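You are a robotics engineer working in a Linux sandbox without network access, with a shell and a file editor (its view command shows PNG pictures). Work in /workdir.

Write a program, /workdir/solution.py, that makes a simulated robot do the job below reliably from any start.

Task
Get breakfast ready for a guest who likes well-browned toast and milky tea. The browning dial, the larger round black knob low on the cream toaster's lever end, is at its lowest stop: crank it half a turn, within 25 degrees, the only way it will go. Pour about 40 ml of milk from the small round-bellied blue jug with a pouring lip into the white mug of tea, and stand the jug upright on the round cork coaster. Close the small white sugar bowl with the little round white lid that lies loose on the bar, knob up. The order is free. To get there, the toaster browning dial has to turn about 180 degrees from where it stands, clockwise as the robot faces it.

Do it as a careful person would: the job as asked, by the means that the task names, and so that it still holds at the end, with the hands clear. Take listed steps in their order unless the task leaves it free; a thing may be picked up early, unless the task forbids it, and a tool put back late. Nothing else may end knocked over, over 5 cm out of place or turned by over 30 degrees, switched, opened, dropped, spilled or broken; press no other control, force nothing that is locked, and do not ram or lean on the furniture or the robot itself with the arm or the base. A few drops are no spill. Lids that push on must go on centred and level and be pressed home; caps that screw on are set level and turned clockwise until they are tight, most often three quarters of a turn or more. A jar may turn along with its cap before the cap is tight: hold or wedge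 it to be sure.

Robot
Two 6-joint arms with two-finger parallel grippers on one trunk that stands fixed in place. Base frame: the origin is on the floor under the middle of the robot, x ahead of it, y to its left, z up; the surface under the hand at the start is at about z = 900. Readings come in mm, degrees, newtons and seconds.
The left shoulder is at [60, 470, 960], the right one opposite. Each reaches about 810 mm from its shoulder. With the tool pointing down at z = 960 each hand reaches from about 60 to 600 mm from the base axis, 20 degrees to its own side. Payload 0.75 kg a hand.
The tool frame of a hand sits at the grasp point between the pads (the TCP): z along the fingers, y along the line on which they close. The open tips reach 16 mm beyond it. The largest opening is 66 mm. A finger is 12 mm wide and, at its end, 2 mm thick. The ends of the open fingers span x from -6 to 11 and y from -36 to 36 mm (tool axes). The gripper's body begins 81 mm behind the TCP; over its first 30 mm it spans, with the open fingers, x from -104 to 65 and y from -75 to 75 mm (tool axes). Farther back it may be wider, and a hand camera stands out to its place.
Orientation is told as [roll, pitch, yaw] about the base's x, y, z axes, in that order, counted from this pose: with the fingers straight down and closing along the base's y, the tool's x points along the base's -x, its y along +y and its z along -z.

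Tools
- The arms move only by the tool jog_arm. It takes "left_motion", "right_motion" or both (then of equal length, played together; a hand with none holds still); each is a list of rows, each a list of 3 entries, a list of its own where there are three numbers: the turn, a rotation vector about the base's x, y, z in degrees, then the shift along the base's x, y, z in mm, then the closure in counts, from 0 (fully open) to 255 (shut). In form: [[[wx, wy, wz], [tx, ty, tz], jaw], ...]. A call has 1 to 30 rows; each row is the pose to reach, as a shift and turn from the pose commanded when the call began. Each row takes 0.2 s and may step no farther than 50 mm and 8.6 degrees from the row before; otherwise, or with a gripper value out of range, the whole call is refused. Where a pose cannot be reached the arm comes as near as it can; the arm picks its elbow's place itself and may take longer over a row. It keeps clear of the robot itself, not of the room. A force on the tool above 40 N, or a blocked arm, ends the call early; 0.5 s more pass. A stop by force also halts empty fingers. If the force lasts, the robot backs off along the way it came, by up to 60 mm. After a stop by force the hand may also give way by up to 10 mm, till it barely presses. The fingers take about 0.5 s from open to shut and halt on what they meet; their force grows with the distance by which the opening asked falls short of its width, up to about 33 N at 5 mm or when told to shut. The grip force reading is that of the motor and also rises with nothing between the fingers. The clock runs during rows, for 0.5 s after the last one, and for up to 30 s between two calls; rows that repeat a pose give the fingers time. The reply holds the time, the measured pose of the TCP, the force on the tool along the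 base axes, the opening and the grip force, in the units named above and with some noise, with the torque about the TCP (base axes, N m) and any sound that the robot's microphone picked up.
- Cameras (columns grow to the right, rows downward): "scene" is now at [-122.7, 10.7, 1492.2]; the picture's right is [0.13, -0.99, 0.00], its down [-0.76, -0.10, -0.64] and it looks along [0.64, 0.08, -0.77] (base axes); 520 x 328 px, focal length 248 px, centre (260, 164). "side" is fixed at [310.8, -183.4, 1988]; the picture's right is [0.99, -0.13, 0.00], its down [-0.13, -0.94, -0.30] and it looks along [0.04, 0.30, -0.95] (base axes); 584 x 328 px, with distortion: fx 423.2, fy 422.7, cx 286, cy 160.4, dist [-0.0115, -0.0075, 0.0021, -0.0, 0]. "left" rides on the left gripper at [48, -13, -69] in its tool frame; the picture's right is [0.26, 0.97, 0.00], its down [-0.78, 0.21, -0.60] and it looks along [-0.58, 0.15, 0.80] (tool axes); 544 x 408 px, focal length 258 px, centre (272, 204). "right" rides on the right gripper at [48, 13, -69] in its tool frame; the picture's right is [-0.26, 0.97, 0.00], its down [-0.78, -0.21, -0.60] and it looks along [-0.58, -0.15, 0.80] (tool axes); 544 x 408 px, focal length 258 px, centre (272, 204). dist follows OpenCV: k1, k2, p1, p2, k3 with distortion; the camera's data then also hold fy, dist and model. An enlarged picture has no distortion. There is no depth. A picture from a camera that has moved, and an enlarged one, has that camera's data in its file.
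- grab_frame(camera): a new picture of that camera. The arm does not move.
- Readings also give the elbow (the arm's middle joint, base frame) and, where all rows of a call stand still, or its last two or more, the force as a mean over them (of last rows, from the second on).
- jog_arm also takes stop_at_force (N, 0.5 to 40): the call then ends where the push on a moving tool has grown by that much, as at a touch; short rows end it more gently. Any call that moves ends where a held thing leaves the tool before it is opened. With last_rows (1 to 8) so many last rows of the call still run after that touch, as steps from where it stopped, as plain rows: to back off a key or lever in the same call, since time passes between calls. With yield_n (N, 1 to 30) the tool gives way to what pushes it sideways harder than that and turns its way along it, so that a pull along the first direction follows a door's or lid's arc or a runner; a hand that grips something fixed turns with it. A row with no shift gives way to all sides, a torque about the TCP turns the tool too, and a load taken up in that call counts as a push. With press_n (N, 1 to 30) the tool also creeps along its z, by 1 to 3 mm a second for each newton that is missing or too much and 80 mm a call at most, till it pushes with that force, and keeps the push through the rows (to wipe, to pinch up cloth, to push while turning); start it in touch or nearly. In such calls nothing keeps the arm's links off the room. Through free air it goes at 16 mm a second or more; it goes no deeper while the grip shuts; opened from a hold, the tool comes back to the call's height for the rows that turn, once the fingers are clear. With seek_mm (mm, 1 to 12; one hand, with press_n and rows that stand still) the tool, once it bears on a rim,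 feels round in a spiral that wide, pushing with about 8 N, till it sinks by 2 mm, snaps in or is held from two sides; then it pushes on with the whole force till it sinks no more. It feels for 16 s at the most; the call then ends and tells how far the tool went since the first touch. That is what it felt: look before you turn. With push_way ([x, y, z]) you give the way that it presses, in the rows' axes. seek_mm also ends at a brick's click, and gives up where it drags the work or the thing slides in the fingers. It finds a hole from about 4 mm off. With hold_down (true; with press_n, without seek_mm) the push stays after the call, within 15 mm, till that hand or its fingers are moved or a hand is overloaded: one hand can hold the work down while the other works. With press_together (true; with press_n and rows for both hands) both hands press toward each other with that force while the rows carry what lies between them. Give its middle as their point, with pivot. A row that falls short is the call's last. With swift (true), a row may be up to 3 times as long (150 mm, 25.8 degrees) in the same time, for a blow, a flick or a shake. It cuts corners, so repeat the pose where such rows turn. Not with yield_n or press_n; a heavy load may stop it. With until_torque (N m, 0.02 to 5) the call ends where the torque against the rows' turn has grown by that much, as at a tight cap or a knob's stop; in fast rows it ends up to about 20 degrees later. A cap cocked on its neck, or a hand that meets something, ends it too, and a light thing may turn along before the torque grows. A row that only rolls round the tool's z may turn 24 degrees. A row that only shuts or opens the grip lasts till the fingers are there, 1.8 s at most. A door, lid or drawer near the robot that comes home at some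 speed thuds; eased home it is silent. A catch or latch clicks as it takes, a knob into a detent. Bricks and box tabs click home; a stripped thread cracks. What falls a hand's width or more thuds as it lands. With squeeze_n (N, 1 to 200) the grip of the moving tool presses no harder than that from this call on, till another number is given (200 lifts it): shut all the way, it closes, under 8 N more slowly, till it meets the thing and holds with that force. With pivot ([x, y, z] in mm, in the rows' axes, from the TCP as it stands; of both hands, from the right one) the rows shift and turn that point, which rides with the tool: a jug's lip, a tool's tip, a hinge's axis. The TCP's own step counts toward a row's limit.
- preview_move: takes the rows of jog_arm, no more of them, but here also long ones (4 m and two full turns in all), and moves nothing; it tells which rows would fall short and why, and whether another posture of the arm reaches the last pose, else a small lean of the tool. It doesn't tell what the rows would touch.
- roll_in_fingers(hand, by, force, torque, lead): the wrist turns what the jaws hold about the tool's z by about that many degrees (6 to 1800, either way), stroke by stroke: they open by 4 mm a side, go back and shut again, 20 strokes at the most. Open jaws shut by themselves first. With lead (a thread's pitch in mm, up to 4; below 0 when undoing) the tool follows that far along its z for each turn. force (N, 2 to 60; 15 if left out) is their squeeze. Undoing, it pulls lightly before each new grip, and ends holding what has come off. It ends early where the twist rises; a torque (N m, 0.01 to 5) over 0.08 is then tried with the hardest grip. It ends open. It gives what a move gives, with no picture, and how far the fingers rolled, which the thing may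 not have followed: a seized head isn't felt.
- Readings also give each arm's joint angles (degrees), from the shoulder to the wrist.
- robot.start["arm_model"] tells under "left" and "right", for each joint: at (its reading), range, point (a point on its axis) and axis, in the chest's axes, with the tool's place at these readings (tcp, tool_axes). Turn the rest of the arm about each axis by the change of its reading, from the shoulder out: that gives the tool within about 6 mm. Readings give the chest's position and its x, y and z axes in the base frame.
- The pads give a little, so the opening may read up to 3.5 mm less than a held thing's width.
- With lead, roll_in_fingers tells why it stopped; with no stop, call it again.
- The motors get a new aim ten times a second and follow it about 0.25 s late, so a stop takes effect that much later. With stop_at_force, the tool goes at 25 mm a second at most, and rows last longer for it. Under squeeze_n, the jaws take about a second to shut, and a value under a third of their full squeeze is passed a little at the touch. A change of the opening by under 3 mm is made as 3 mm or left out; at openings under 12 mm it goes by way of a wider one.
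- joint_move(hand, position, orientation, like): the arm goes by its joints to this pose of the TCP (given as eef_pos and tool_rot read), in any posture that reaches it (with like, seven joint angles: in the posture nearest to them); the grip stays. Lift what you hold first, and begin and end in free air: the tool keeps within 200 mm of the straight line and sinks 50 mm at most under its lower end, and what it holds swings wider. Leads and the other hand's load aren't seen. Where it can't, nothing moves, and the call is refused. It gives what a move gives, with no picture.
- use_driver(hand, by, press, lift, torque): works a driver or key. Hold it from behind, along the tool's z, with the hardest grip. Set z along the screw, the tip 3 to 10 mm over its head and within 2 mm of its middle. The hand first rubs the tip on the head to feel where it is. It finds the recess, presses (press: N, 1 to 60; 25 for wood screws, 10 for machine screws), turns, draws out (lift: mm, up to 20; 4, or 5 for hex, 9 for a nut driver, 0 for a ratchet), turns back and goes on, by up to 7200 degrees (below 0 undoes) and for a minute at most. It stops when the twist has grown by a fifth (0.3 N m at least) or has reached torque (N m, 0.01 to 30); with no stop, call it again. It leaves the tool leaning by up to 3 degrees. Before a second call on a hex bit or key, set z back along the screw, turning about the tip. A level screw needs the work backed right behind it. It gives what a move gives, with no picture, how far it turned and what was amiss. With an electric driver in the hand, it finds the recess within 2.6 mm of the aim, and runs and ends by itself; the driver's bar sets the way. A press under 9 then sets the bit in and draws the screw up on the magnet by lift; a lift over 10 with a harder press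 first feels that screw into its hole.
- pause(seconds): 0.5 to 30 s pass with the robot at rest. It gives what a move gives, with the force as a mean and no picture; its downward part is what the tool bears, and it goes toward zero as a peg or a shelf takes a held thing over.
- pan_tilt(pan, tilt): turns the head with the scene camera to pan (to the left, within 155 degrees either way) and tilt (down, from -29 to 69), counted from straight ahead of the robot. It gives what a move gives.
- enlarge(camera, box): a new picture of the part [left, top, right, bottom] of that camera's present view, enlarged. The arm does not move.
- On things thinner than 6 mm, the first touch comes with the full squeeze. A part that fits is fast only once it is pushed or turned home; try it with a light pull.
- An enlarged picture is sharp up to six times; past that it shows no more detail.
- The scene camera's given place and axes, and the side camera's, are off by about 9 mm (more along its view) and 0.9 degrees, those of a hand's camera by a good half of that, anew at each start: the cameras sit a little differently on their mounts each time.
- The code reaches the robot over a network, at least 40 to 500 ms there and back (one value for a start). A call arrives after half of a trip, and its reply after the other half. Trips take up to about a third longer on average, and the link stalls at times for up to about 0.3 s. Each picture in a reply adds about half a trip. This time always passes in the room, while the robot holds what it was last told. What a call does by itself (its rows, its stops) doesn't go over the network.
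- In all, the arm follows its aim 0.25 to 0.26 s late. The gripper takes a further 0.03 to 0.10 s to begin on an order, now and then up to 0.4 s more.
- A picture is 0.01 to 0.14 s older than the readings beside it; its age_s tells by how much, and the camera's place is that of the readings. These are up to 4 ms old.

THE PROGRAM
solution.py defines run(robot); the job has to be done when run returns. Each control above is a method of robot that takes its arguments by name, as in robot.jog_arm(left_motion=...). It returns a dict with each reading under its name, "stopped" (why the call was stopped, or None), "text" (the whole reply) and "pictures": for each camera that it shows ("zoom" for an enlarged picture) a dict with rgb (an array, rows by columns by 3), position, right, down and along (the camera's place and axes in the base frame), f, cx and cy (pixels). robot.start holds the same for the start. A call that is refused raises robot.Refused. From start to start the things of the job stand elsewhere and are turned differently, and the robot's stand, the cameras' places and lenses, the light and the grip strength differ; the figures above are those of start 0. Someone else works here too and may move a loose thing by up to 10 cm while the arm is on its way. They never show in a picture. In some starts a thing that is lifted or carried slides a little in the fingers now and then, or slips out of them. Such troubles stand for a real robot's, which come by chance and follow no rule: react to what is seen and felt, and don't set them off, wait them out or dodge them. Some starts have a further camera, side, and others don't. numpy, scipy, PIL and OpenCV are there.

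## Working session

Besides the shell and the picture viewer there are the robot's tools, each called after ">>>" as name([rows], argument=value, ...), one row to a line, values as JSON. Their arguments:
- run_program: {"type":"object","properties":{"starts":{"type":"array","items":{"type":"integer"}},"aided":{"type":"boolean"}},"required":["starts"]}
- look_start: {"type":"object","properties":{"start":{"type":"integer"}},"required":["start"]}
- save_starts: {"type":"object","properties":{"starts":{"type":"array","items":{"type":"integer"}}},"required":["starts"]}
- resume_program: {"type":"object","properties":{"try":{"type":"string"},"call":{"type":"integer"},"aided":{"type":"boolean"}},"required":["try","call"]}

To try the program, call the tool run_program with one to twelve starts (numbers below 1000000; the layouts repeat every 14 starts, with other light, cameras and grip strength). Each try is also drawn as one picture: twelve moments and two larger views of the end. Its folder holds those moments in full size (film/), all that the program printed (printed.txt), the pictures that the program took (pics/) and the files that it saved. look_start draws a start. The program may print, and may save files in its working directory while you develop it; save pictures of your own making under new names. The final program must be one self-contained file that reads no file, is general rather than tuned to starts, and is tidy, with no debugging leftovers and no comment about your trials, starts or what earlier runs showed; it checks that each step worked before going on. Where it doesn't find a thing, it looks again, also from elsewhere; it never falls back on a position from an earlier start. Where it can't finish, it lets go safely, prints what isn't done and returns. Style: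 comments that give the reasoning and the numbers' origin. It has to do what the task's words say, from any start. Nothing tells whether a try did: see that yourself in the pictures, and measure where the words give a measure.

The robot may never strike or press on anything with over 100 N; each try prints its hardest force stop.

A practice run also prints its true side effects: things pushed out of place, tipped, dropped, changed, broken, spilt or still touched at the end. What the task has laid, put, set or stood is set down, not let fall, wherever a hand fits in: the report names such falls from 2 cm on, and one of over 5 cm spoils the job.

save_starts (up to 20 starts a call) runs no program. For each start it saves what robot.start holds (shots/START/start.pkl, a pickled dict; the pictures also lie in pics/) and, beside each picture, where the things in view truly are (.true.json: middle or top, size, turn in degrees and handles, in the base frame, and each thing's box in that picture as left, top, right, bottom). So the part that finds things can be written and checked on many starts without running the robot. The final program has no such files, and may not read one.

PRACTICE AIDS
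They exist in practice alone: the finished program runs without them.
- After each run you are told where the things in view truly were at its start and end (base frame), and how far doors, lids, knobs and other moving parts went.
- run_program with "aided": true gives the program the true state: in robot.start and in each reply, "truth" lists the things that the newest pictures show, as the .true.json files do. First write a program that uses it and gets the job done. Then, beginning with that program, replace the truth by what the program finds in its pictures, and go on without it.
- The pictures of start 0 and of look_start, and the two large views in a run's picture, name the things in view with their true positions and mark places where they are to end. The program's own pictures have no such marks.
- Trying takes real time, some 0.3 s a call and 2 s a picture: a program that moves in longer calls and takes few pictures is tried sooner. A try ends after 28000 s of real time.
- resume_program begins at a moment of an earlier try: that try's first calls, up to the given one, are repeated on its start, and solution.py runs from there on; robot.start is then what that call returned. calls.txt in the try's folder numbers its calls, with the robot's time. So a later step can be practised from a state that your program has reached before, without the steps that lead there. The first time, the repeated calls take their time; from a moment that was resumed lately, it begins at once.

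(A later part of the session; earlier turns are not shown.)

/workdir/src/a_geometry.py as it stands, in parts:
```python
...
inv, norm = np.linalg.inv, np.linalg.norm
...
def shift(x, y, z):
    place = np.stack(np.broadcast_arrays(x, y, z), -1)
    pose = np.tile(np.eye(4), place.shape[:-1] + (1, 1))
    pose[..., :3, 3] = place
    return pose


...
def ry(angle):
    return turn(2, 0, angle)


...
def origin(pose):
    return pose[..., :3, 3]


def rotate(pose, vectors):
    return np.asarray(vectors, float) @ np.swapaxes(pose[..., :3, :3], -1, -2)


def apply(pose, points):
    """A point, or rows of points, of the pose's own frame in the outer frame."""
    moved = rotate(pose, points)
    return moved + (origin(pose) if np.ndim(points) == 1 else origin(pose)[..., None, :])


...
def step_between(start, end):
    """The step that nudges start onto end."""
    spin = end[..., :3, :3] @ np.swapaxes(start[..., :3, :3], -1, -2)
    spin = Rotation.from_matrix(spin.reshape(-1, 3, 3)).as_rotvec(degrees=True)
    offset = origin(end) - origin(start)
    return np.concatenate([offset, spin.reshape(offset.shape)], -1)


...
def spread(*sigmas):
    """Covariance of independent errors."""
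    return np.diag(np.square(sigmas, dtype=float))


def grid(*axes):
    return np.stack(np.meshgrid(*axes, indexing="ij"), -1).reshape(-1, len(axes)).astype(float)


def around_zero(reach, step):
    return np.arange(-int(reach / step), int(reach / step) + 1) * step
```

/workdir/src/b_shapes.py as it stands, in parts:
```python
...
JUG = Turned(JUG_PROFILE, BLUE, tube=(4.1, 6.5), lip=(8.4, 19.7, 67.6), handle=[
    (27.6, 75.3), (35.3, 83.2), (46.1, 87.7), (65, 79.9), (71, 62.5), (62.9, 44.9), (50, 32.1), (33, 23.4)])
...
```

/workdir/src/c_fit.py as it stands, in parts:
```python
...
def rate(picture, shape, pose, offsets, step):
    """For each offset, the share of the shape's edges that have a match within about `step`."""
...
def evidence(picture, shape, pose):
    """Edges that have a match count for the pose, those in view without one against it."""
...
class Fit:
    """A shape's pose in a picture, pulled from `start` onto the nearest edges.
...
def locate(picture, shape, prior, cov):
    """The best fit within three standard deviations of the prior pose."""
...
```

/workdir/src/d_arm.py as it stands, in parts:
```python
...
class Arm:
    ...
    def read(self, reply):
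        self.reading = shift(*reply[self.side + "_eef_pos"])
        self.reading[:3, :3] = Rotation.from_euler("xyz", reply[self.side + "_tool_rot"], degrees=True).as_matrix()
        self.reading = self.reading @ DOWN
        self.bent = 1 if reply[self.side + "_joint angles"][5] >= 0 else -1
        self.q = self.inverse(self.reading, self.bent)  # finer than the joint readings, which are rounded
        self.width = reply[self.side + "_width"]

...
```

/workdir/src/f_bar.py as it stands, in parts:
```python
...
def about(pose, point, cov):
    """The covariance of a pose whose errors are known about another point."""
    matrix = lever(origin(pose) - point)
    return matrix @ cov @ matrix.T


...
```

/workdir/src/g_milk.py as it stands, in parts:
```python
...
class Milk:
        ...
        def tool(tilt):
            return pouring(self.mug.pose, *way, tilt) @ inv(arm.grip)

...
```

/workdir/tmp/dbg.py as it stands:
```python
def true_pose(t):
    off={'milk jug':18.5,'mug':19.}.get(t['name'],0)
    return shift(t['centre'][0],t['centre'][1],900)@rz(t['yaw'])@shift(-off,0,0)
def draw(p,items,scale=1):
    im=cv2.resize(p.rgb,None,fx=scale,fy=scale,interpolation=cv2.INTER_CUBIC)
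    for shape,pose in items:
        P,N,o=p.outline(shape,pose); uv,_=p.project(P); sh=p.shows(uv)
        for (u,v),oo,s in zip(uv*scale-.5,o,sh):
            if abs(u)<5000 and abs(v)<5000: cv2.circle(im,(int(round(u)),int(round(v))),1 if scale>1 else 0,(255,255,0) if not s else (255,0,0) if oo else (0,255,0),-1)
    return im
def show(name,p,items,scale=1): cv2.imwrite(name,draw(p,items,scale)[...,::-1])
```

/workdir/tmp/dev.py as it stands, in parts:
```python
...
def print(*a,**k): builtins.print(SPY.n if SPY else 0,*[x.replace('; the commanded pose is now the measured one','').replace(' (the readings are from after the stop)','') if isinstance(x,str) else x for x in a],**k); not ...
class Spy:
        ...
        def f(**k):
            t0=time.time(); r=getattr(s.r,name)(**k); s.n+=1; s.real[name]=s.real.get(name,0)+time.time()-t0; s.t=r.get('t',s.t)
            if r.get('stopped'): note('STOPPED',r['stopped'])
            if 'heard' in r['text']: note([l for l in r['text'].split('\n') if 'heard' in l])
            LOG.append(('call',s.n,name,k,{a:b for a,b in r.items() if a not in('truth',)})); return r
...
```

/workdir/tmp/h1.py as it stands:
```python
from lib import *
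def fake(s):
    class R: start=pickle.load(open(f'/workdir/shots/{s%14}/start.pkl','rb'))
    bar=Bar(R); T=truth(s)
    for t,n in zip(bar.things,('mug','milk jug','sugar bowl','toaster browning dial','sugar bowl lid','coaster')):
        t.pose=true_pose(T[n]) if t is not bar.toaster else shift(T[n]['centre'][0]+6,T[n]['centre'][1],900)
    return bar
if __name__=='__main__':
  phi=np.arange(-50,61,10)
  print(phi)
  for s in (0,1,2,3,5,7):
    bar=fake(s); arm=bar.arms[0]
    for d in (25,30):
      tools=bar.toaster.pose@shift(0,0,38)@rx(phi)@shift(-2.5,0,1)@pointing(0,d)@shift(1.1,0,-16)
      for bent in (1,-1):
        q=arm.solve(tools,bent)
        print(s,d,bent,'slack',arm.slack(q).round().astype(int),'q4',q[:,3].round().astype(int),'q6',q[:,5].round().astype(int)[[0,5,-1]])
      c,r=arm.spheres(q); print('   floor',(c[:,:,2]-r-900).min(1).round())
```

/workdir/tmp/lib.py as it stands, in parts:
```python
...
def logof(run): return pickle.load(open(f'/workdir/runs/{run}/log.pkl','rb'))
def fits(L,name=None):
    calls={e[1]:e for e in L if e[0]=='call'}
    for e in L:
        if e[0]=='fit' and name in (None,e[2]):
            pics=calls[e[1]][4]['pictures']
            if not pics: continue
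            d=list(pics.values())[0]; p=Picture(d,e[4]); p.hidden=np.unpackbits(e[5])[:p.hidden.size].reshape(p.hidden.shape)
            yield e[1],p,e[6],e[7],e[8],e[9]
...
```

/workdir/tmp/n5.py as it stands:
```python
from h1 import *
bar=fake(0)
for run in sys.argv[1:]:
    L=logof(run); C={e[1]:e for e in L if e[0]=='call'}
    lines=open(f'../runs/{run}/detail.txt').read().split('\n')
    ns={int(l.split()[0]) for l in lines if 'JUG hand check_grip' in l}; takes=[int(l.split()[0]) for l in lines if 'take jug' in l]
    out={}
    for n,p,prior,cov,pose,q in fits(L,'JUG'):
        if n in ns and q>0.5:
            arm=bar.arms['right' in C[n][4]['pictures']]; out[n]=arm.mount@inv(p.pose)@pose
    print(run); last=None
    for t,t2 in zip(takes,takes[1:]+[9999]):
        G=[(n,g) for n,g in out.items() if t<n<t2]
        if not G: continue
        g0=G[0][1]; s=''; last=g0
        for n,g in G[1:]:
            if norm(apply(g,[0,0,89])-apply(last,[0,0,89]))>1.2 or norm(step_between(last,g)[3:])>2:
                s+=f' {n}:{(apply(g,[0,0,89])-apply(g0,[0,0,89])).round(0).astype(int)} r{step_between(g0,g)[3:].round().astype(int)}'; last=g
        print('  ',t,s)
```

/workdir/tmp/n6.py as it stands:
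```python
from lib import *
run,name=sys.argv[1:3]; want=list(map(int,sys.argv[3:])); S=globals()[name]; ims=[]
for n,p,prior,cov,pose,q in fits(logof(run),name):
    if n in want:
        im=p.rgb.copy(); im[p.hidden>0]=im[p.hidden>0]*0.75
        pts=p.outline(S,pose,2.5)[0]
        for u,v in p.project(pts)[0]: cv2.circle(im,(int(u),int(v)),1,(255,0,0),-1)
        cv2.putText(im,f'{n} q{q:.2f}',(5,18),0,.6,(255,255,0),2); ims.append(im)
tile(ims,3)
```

View /workdir/tmp/m.png

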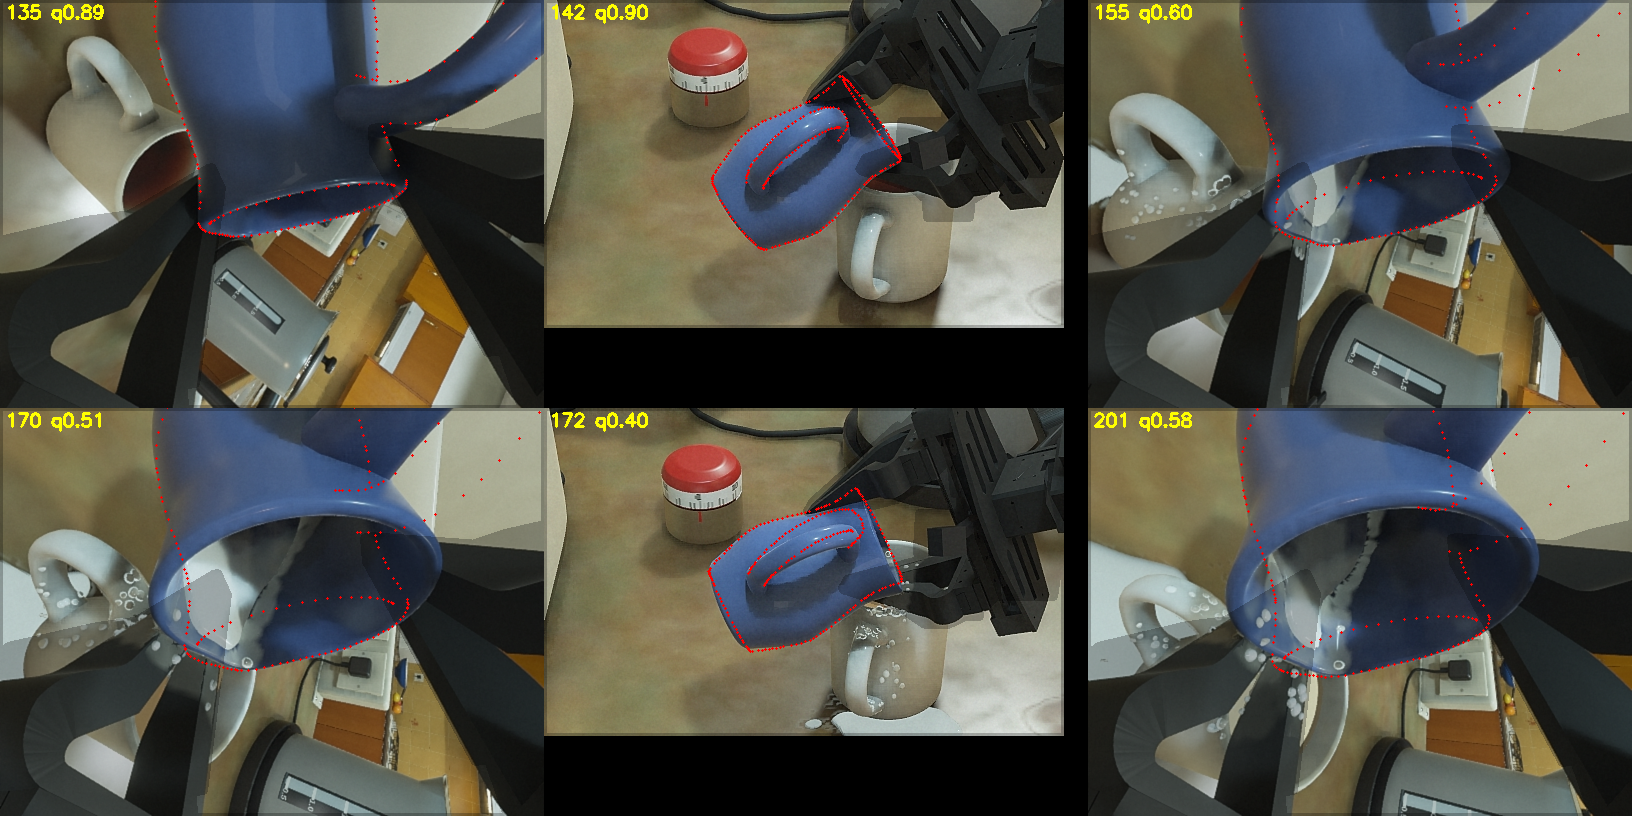

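```bash
cd /workdir/tmp; cat > n7.py <<'E'
from h1 import *
bar=fake(0)
def refit(p,tool,S,exp):
    cov=about(exp,origin(tool),spread(2,2,2,3,3,3)); best=locate(p,S,exp,cov); first=best.quality
    if best.quality<0.8:
        cov=about(exp,origin(tool),spread(4,4,4,8,8,8)); F=[best]
        offs=rotate(tool,grid(around_zero(9,1.5),[-1.5,0,1.5],around_zero(9,1.5)))
        for a in (-24,-18,-12,-6,0,6,12):
            st=tool@ry(a)@inv(tool)@exp
            st=shift(*offs[rate(p,S,st,offs,1.5).argmax()])@st
            F.append(Fit(p,S,st,st,cov,(4,3,3,2,2,1.5,1,1)))
        best=max(F,key=lambda f:evidence(p,S,f.pose))
    return best,first
for run in sys.argv[1:]:
    L=logof(run); C={e[1]:e for e in L if e[0]=='call'}
    lines=open(f'../runs/{run}/detail.txt').read().split('\n')
    ns={int(l.split()[0]) for l in lines if 'JUG hand check_grip' in l}; takes=[int(l.split()[0]) for l in lines if 'take jug' in l]
    print(run); done=set(); cur=None
    for n,p,prior,cov,pose,q in fits(L,'JUG'):
        if n in ns and n not in done:
            done.add(n); arm=bar.arms['right' in C[n][4]['pictures']]; tool=p.pose@inv(arm.mount); t=max(x for x in takes if x<n)
            if t!=cur: cur=t; g0=g=inv(tool)@pose; print('\n  take',t,'q%.2f'%q,end=''); 
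            t0=time.time(); f,first=refit(p,tool,JUG,tool@g); last=g; g=inv(tool)@f.pose
            if f.quality<.75 or norm(step_between(last,g)[3:])>2.5 or q<.7:
                print(f' | {n}: q{q:.2f}/{first:.2f}>{f.quality:.2f} {(apply(g,[0,0,89])-apply(g0,[0,0,89])).round(0).astype(int)} r{step_between(g0,g)[3:].round().astype(int)}',end='')
    print()
E
python3 n7.py 018_start22 018_start29 > a.txt & python3 n7.py 018_start21 017_start21 017_start5 > b.txt; wait; cat a.txt b.txt | sed 's/  */ /g'
```

```text
018_start22

 take 84 q0.95 | 106: q0.95/0.96>0.96 [ 1 0 -2] r[-1 -2 -2] | 140: q0.87/0.86>0.86 [ 2 0 -3] r[-1 -5 -3] | 150: q0.75/0.78>0.87 [ 7 -1 -6] r[-2 -9 -4] | 155: q0.60/0.89>0.89 [ 8 -1 -9] r[ -3 -12 -5] | 165: q0.60/0.77>0.90 [ 11 0 -12] r[ -5 -16 -9] | 170: q0.51/0.66>0.91 [ 13 0 -17] r[ -5 -20 -9] | 180: q0.52/0.93>0.93 [ 14 0 -17] r[ -5 -20 -9] | 186: q0.53/0.95>0.95 [ 14 0 -17] r[ -5 -20 -9] | 196: q0.62/0.91>0.91 [ 14 0 -17] r[ -5 -20 -9] | 201: q0.58/0.94>0.94 [ 15 0 -19] r[ -6 -21 -10] | 211: q0.56/0.93>0.93 [ 15 0 -20] r[ -6 -21 -10] | 216: q0.55/0.92>0.92 [ 15 0 -20] r[ -6 -21 -10] | 227: q0.47/0.95>0.95 [ 16 0 -22] r[ -6 -22 -10] | 231: q0.55/0.93>0.93 [ 16 0 -22] r[ -6 -22 -10]
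 take 250 q0.91
018_start29

 take 103 q0.92
 take 149 q0.86 | 169: q0.34/0.31>0.87 [-1 1 1] r[ -2 -19 -2] | 178: q0.32/0.32>0.87 [-2 1 1] r[ -1 -35 -1] | 181: q0.27/0.33>0.64 [-6 -2 6] r[ 0 -18 -1] | 183: q0.84/0.69>0.93 [-2 1 1] r[ -3 -16 -3] | 188: q0.63/0.89>0.89 [-2 1 1] r[ -3 -24 -2] | 197: q0.85/0.86>0.86 [-2 1 1] r[ -2 -27 -1] | 204: q0.89/0.90>0.90 [-3 1 1] r[ -2 -30 -1] | 229: q0.46/0.41>0.87 [-5 1 0] r[ -1 -53 -1] | 232: q0.47/0.45>0.88 [-4 1 1] r[ -1 -37 -1] | 233: q0.47/0.90>0.90 [-4 1 1] r[ -2 -37 -1]
 take 254 q0.84 | 276: q0.30/0.38>0.85 [-1 1 1] r[ -3 -18 -3] | 285: q0.26/0.23>0.75 [-7 -2 3] r[ -3 -44 -3] | 288: q0.26/0.37>0.48 [-9 0 11] r[ -3 -26 -3] | 289: q0.27/0.54>0.94 [-4 1 2] r[ -2 -21 -4]
 take 308 q0.93 | 330: q0.83/0.80>0.80 [0 1 0] r[ 0 -7 -1] | 339: q0.35/0.37>0.90 [-1 1 0] r[ 1 -23 1] | 349: q0.85/0.85>0.85 [-1 1 0] r[ 1 -28 1] | 351: q0.30/0.27>0.92 [-1 1 0] r[ 1 -14 0] | 358: q0.87/0.88>0.88 [-2 1 0] r[ 1 -22 1] | 367: q0.88/0.89>0.89 [-2 1 0] r[ 1 -29 2] | 373: q0.86/0.86>0.86 [-3 1 0] r[ 1 -34 2]
 take 405 q0.95
018_start21

 take 78 q0.85 | 97: q0.42/0.42>0.57 [11 -1 9] r[ 5 -8 0] | 98: q0.91/0.56>0.92 [13 -1 11] r[ 1 -3 -6]
 take 118 q0.91 | 141: q0.95/0.88>0.88 [ 2 1 -2] r[-2 -3 -4] | 155: q0.66/0.53>0.88 [ 3 1 -2] r[ -1 -14 -5]
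 take 208 q0.91 | 228: q0.35/0.34>0.60 [9 0 6] r[ -4 -14 -5] | 229: q0.89/0.64>0.89 [13 0 15] r[-1 -1 -5]
 take 245 q0.86 | 263: q0.62/0.65>0.92 [ 4 1 -3] r[-3 -6 -6] | 277: q0.78/0.88>0.88 [ 5 0 -5] r[-5 -9 -7] | 287: q0.69/0.72>0.93 [10 0 -8] r[ -4 -15 -7] | 295: q0.65/0.92>0.92 [10 0 -9] r[ -4 -16 -7] | 305: q0.73/0.97>0.97 [11 1 -9] r[ -4 -19 -8] | 322: q0.96/0.96>0.96 [ 13 0 -11] r[ -6 -22 -10] | 332: q0.97/0.96>0.96 [ 15 0 -13] r[ -6 -25 -11] | 336: q0.91/0.93>0.93 [ 17 0 -14] r[ -6 -28 -12]
 take 361 q0.91 | 409: q0.88/0.88>0.88 [ 2 1 -2] r[ 2 -5 2]
017_start21

 take 75 q0.91 | 97: q0.65/0.67>0.90 [ 3 0 -3] r[-5 -5 -5] | 122: q0.60/0.65>0.83 [ 6 0 -3] r[ -3 -19 -5] | 138: q0.66/0.93>0.93 [ 7 0 -4] r[ -3 -18 -6]
 take 165 q0.90 | 186: q0.89/0.92>0.92 [ 1 0 -2] r[-2 -4 -3]
017_start5

 take 69 q0.96 | 85: q0.74/0.70>0.70 [-6 1 2] r[-2 2 0] | 90: q0.82/0.57>0.88 [ 3 1 -3] r[ 1 -4 1] | 98: q0.83/0.84>0.84 [ 5 1 -5] r[ 2 -8 2]
 take 130 q0.96 | 148: q0.87/0.88>0.88 [ 1 0 -1] r[ 1 -3 1] | 204: q0.87/0.87>0.87 [ 4 1 -4] r[ 2 -8 3] | 211: q0.88/0.88>0.88 [ 6 1 -6] r[ 3 -11 3]
 take 239 q0.96 | 258: q0.65/0.64>0.67 [-8 3 4] r[-3 2 0] | 263: q0.67/0.54>0.67 [1 4 0] r[ 1 -6 0] | 272: q0.69/0.65>0.89 [ 4 1 -4] r[ 2 -5 2] | 282: q0.64/0.89>0.89 [ 4 1 -4] r[ 2 -5 2] | 298: q0.67/0.78>0.78 [ 6 1 -5] r[ 3 -7 4] | 301: q0.55/0.92>0.92 [ 7 1 -6] r[ 3 -7 4]
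```

```bash
cd /workdir/tmp; cat > n8.py <<'E'
from lib import *
for run in sys.argv[1:]:
    L=logof(run); C={e[1]:e for e in L if e[0]=='call'}
    lines=open(f'../runs/{run}/detail.txt').read().split('\n'); out=[]
    for i,l in enumerate(lines):
        if 'take jug' in l:
            side=l.split()[4]; j=next((j for j in range(i,len(lines)) if 'set_jaw 255' in lines[j]),None)
            k=next((k for k in range(i,len(lines)) if 'grip vs plan' in lines[k]),None)
            if j is None or k is None: continue
            r=C[int(lines[j].split()[0])][4]; out.append(f"{side[0]}{l.split()[-3]}/{l.split()[-1]} w{r[side+'_width']} F{r[side+'_gripper_force']} "+' '.join(lines[k].split('[')[1].strip(']').split()[:3]))
    print(run,' | '.join(out))
E
python3 n8.py $(cd ../runs; ls -d 018_* 017_*); python3 n6.py 018_start29 JUG 163 169 178 171 229 180
```

```text
017_start15 l45/-140 w58.5 F32.9 0.5 0.4 -0.6 | r45/-47 w59.6 F32.8 -0.2 -1. -0.4 | l45/-140 w58.0 F32.9 0.3 0.1 -2.5 | l45/-140 w58.2 F33.3 0. -0.6 -1.2
017_start17 l45/140 w58.2 F28.6 1.3 0.3 -2.7 | r45/-47 w59.4 F29.1 1.3 -0.8 -1.1 | l45/-140 w58.6 F29.2 -0.7 -0.3 -0.2
017_start18 r45/47 w59.2 F22.1 -0.2 0.4 -0.4 | l45/0 w58.1 F21.7 0.3 1.1 -2.2
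017_start21 l45/47 w59.1 F23.3 0.6 -1.4 -0.3 | l45/47 w59.4 F23.2 0.3 0.5 -0.3
017_start22 r45/47 w58.7 F32.9 0.3 0.2 -1.7 | l45/-140 w58.1 F33.0 2.3 -0.1 -1.7 | l45/140 w58.1 F33.3 1. -0.9 -2.2
017_start24 l45/47 w58.8 F32.9 -1.3 0. -0.3
017_start26 l45/-47 w58.8 F33.1 0.4 0.9 -0.3 | r35/-30 w59.2 F33.3 0.3 0. 1.2 | r45/47 w59.8 F33.0 0.7 0.3 -0.1
017_start27 l45/47 w59.4 F33.1 -0.2 0.8 1.3
017_start5 l45/-47 w59.2 F24.4 0.8 0.3 -1. | l45/-47 w59.2 F24.0 0.7 0.2 -0.6 | l45/-47 w59.2 F24.1 -0.5 0.1 -0.9
017_start9 r25/22 w59.2 F33.2 4. 1.2 1.7
018_start15 l45/-140 w58.5 F33.2 0.5 0.1 -0.4 | r45/-47 w59.1 F33.5 -0.6 0.4 -1.3 | l45/-140 w58.2 F33.8 1.4 -1.2 -2.9
018_start21 l45/47 w58.3 F22.7 1.1 -0.2 -2.9 | l45/47 w59.7 F23.0 -0.5 0.1 2.2 | l45/47 w59.4 F22.7 -0.9 0.5 0.4 | l45/47 w59.4 F23.3 -0.9 0.5 0.4 | l45/-47 w59.7 F22.9 1. 0.4 1.3
018_start22 r45/47 w59.7 F32.7 -0.9 1.2 1.3 | l45/0 w58.7 F33.5 -0.3 1.2 -1.7
018_start26 l45/-47 w58.8 F33.3 -0.4 0.6 -0.1 | r45/-47 w59.5 F32.5 -0.7 -0.4 -0.6 | l45/-47 w57.8 F31.9 1. 0.4 -3.8
018_start29 l45/-25 w58.9 F20.0 2. 0.4 -1.9 | r45/47 w60.8 F19.9 -0. -1. -1.5 | r45/47 w61.1 F20.0 1.4 0.9 -1.3 | r45/47 w60.6 F20.2 -1.9 -0.6 -0.7 | l45/-25 w58.6 F20.3 1.3 0.4 -2.9
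018_start31 l45/140 w58.1 F23.1 -0.1 -0. -2.3 | r45/-47 w58.8 F23.3 -0.5 -0.2 -0.1 | l45/-140 w58.8 F23.1 0.4 -0.9 -0.5
018_start39 r45/-47 w59.1 F30.2 -0.7 -0.6 -1.3 | l45/-140 w58.6 F30.0 0.5 0.6 -0.8
018_start44 r25/-22 w58.5 F32.9 1. 2.1 -1.5 | r25/-22 w58.5 F32.7 0.3 -1.2 -1.3 | r25/-22 w58.1 F33.4 0.8 0.5 -3.5
018_start48 l45/-47 w58.2 F28.0 -0.2 0.8 -2.3
018_start5 l45/-47 w59.2 F24.1 -0.4 0.1 -0.1
```

View /workdir/tmp/m.png

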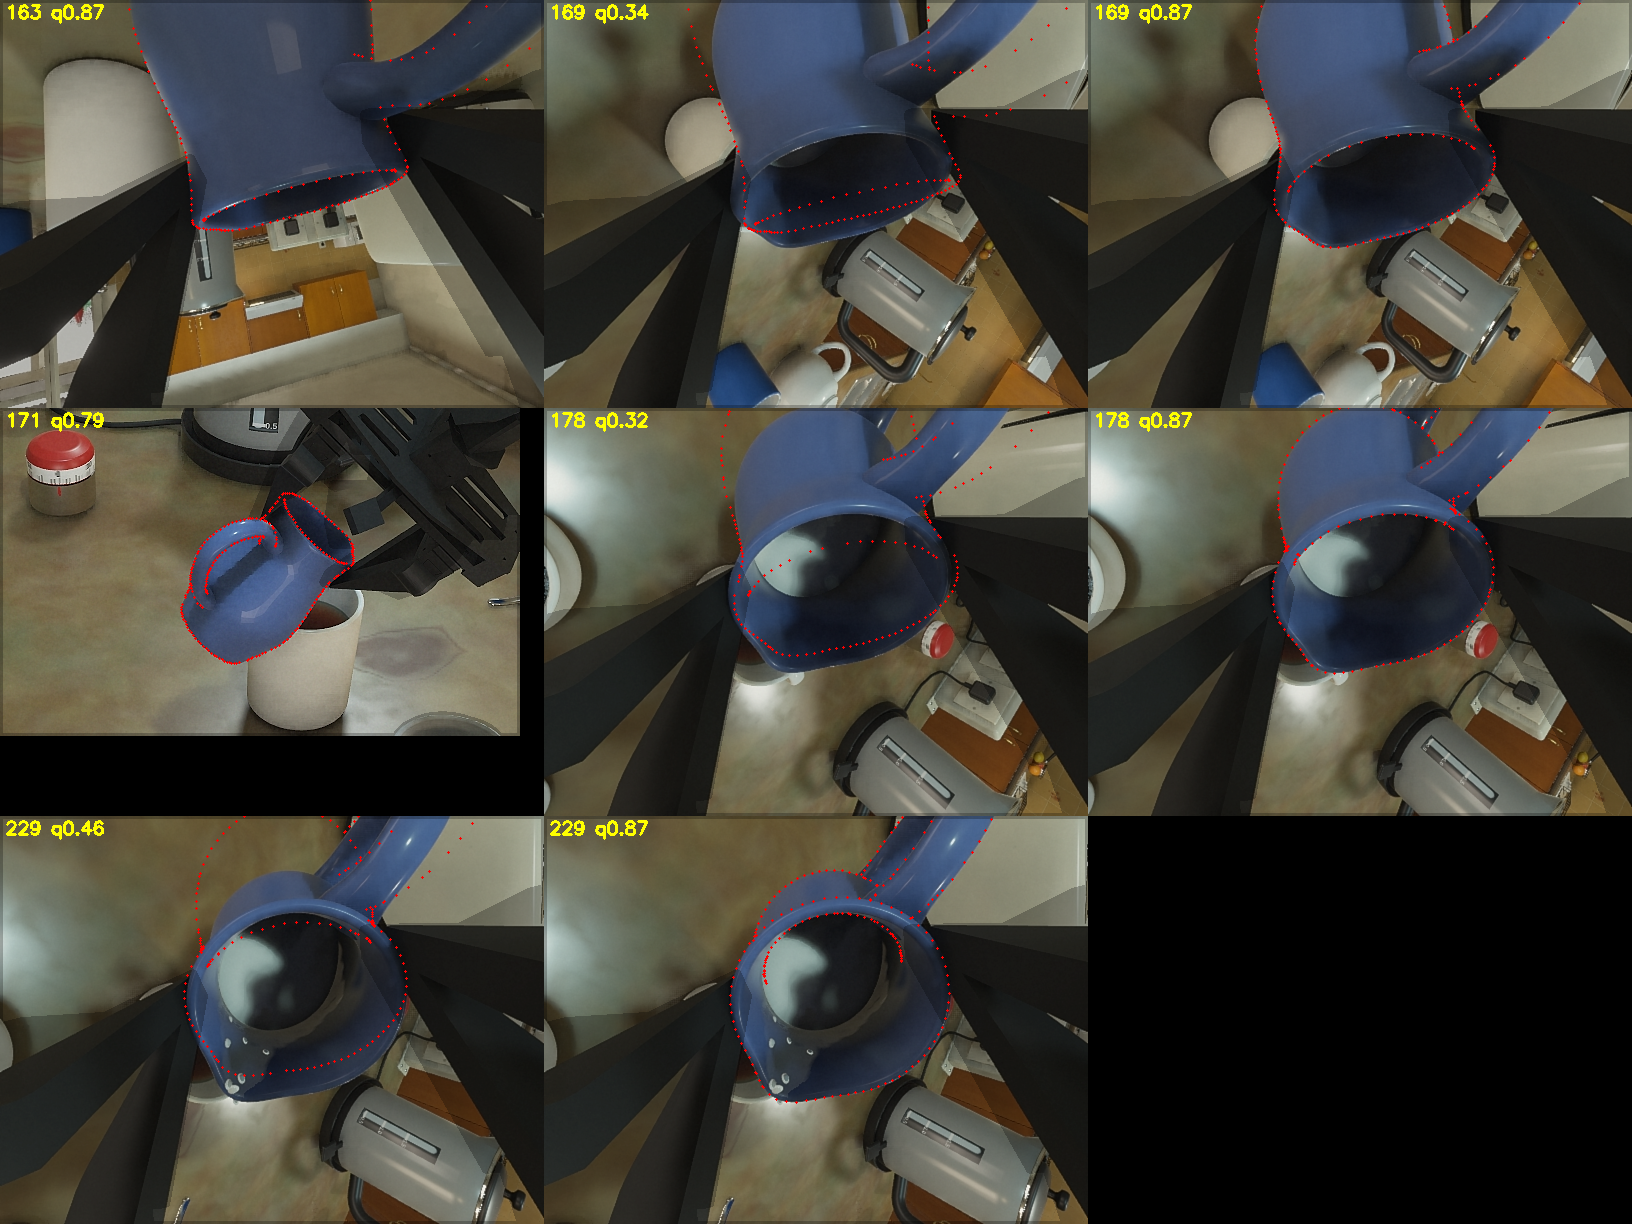

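```bash
cd /workdir/tmp; python3 n5.py 017_start18 018_start31 018_start5 018_start48 018_start44 018_start26 018_start39 017_start9 | sed 's/  */ /g'; grep calibrate ../runs/018_start{29,31,21,22,5}/detail.txt | sed 's/  */ /g'; cat x22.py
```

```text
017_start18
 81 104:[0 0 0] r[ 0 -2 -1] 199:[ 1 0 -1] r[-1 -5 -3] 224:[ 4 0 -2] r[-3 -7 -5] 226:[ 5 0 -3] r[-3 -8 -4]
 249 
018_start31
 83 
 122 
 206 
018_start5
 69 91:[ 1 1 -1] r[ 0 -3 1] 114:[ 2 0 -2] r[ 1 -3 2] 145:[ 4 1 -3] r[ 2 -10 3] 155:[ 7 1 -5] r[ 2 -13 2] 180:[ 9 0 -6] r[ 2 -14 3]
018_start48
 71 92:[ 1 0 -1] r[0 0 0] 122:[0 0 0] r[1 0 1] 153:[ 1 -1 0] r[0 0 1]
018_start44
 87 
 190 
 265 288:[0 0 1] r[ 2 -1 1]
018_start26
 15 
 129 149:[ 1 0 -2] r[ 1 -2 3] 179:[ 2 0 -2] r[ 2 -2 4] 211:[ 4 0 -4] r[ 2 -6 4] 237:[ 5 0 -5] r[ 2 -6 4]
 264 282:[ 2 0 -1] r[ 2 -2 2]
018_start39
 88 126:[0 0 0] r[ 1 -1 1]
 218 
017_start9
 84 120:[1 1 0] r[ 0 0 -1]
../runs/018_start29/detail.txt:1 calibrate True [-2.2 1.3 7.2 -0. -0. 0. ]
../runs/018_start29/detail.txt:3 calibrate True [-5.5 -4.8 0.4 -0. 0.1 0.2]
../runs/018_start31/detail.txt:1 calibrate True [-6. -2.7 10. 0.1 0. -0.1]
../runs/018_start31/detail.txt:3 calibrate True [ 3.6 2.1 -3.7 -0.1 -0. 0. ]
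../runs/018_start21/detail.txt:1 calibrate True [ 1.3 -3.3 -0.2 -0. 0. -0. ]
../runs/018_start21/detail.txt:3 calibrate True [ 1.8 -2.9 4.4 0. -0. -0.1]
../runs/018_start22/detail.txt:1 calibrate True [ 0.4 0.8 -0.2 0. -0. -0.1]
../runs/018_start22/detail.txt:3 calibrate True [ 1.4 -8.6 -2. 0. -0. 0.1]
../runs/018_start5/detail.txt:1 calibrate True [-1.5 3.5 5. -0.1 0. 0. ]
../runs/018_start5/detail.txt:3 calibrate True [-4.9 1.9 -2.7 0.1 -0. -0.1]
def body(robot):
    bar=Bar(robot); milk=Milk(bar); bar.begin(); jug=bar.jug
    for trial in range(7):
        if not jug.seen: print('jug lost'); break
        H=[]
        for dip,h,d in ((45,86,12),(35,83,7)):
          for arm in bar.arms:
            for a in (0,22,-22,180,160,-160,142,-142):
                hold=Hold(arm,dip,a,inv(shift(0,0,h)@pointing(180+a,dip)@shift(-3,0,d))); hold.way=hold.tool[:3,2]; H.append(hold)
        e=[milk.effort_at(k,jug.pose[None])[0] for k in H]
        if min(e)>30: print('no hold'); break
        hold=H[np.argmin(e)]; arm=hold.arm; phase='take'; out=[]; p0=origin(jug.pose)
        def state():
            s=step_between(hold.tool,inv(arm.grip)); return f'| {rotate(rz(-180-hold.aside),s[:3]).round()} {norm(s[3:]):.0f}d w{arm.width}'
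        try:
            _take(bar,arm,jug,lambda: jug.pose@hold.tool, rotate(jug.pose,hold.way),(48,65)); out.append(state())
            phase='up'; arm.glide(arm.raised(shift(0,0,100)@arm.pose,0)); bar.check_grip(arm); out.append(state())
            phase='down'; arm.glide(shift(0,0,25)@bar.taken_from@inv(arm.grip)); bar.check_grip(arm); out.append(state()); bar.leave(arm,bar.taken_from)
        except Trouble as t:
            out+=['| in',phase,'z%.0f'%(arm.pose[2,3]-985),str(t)[-90:-45]]; bar.let_go()
        bar.find(jug,bar.head())
        print(arm.side[0],hold.dip,hold.aside,*out,'moved',rotate(rz(-180-hold.aside-heading(jug.pose)),origin(jug.pose)-p0)[:2].round())
def run(robot): devrun(robot,body)
```

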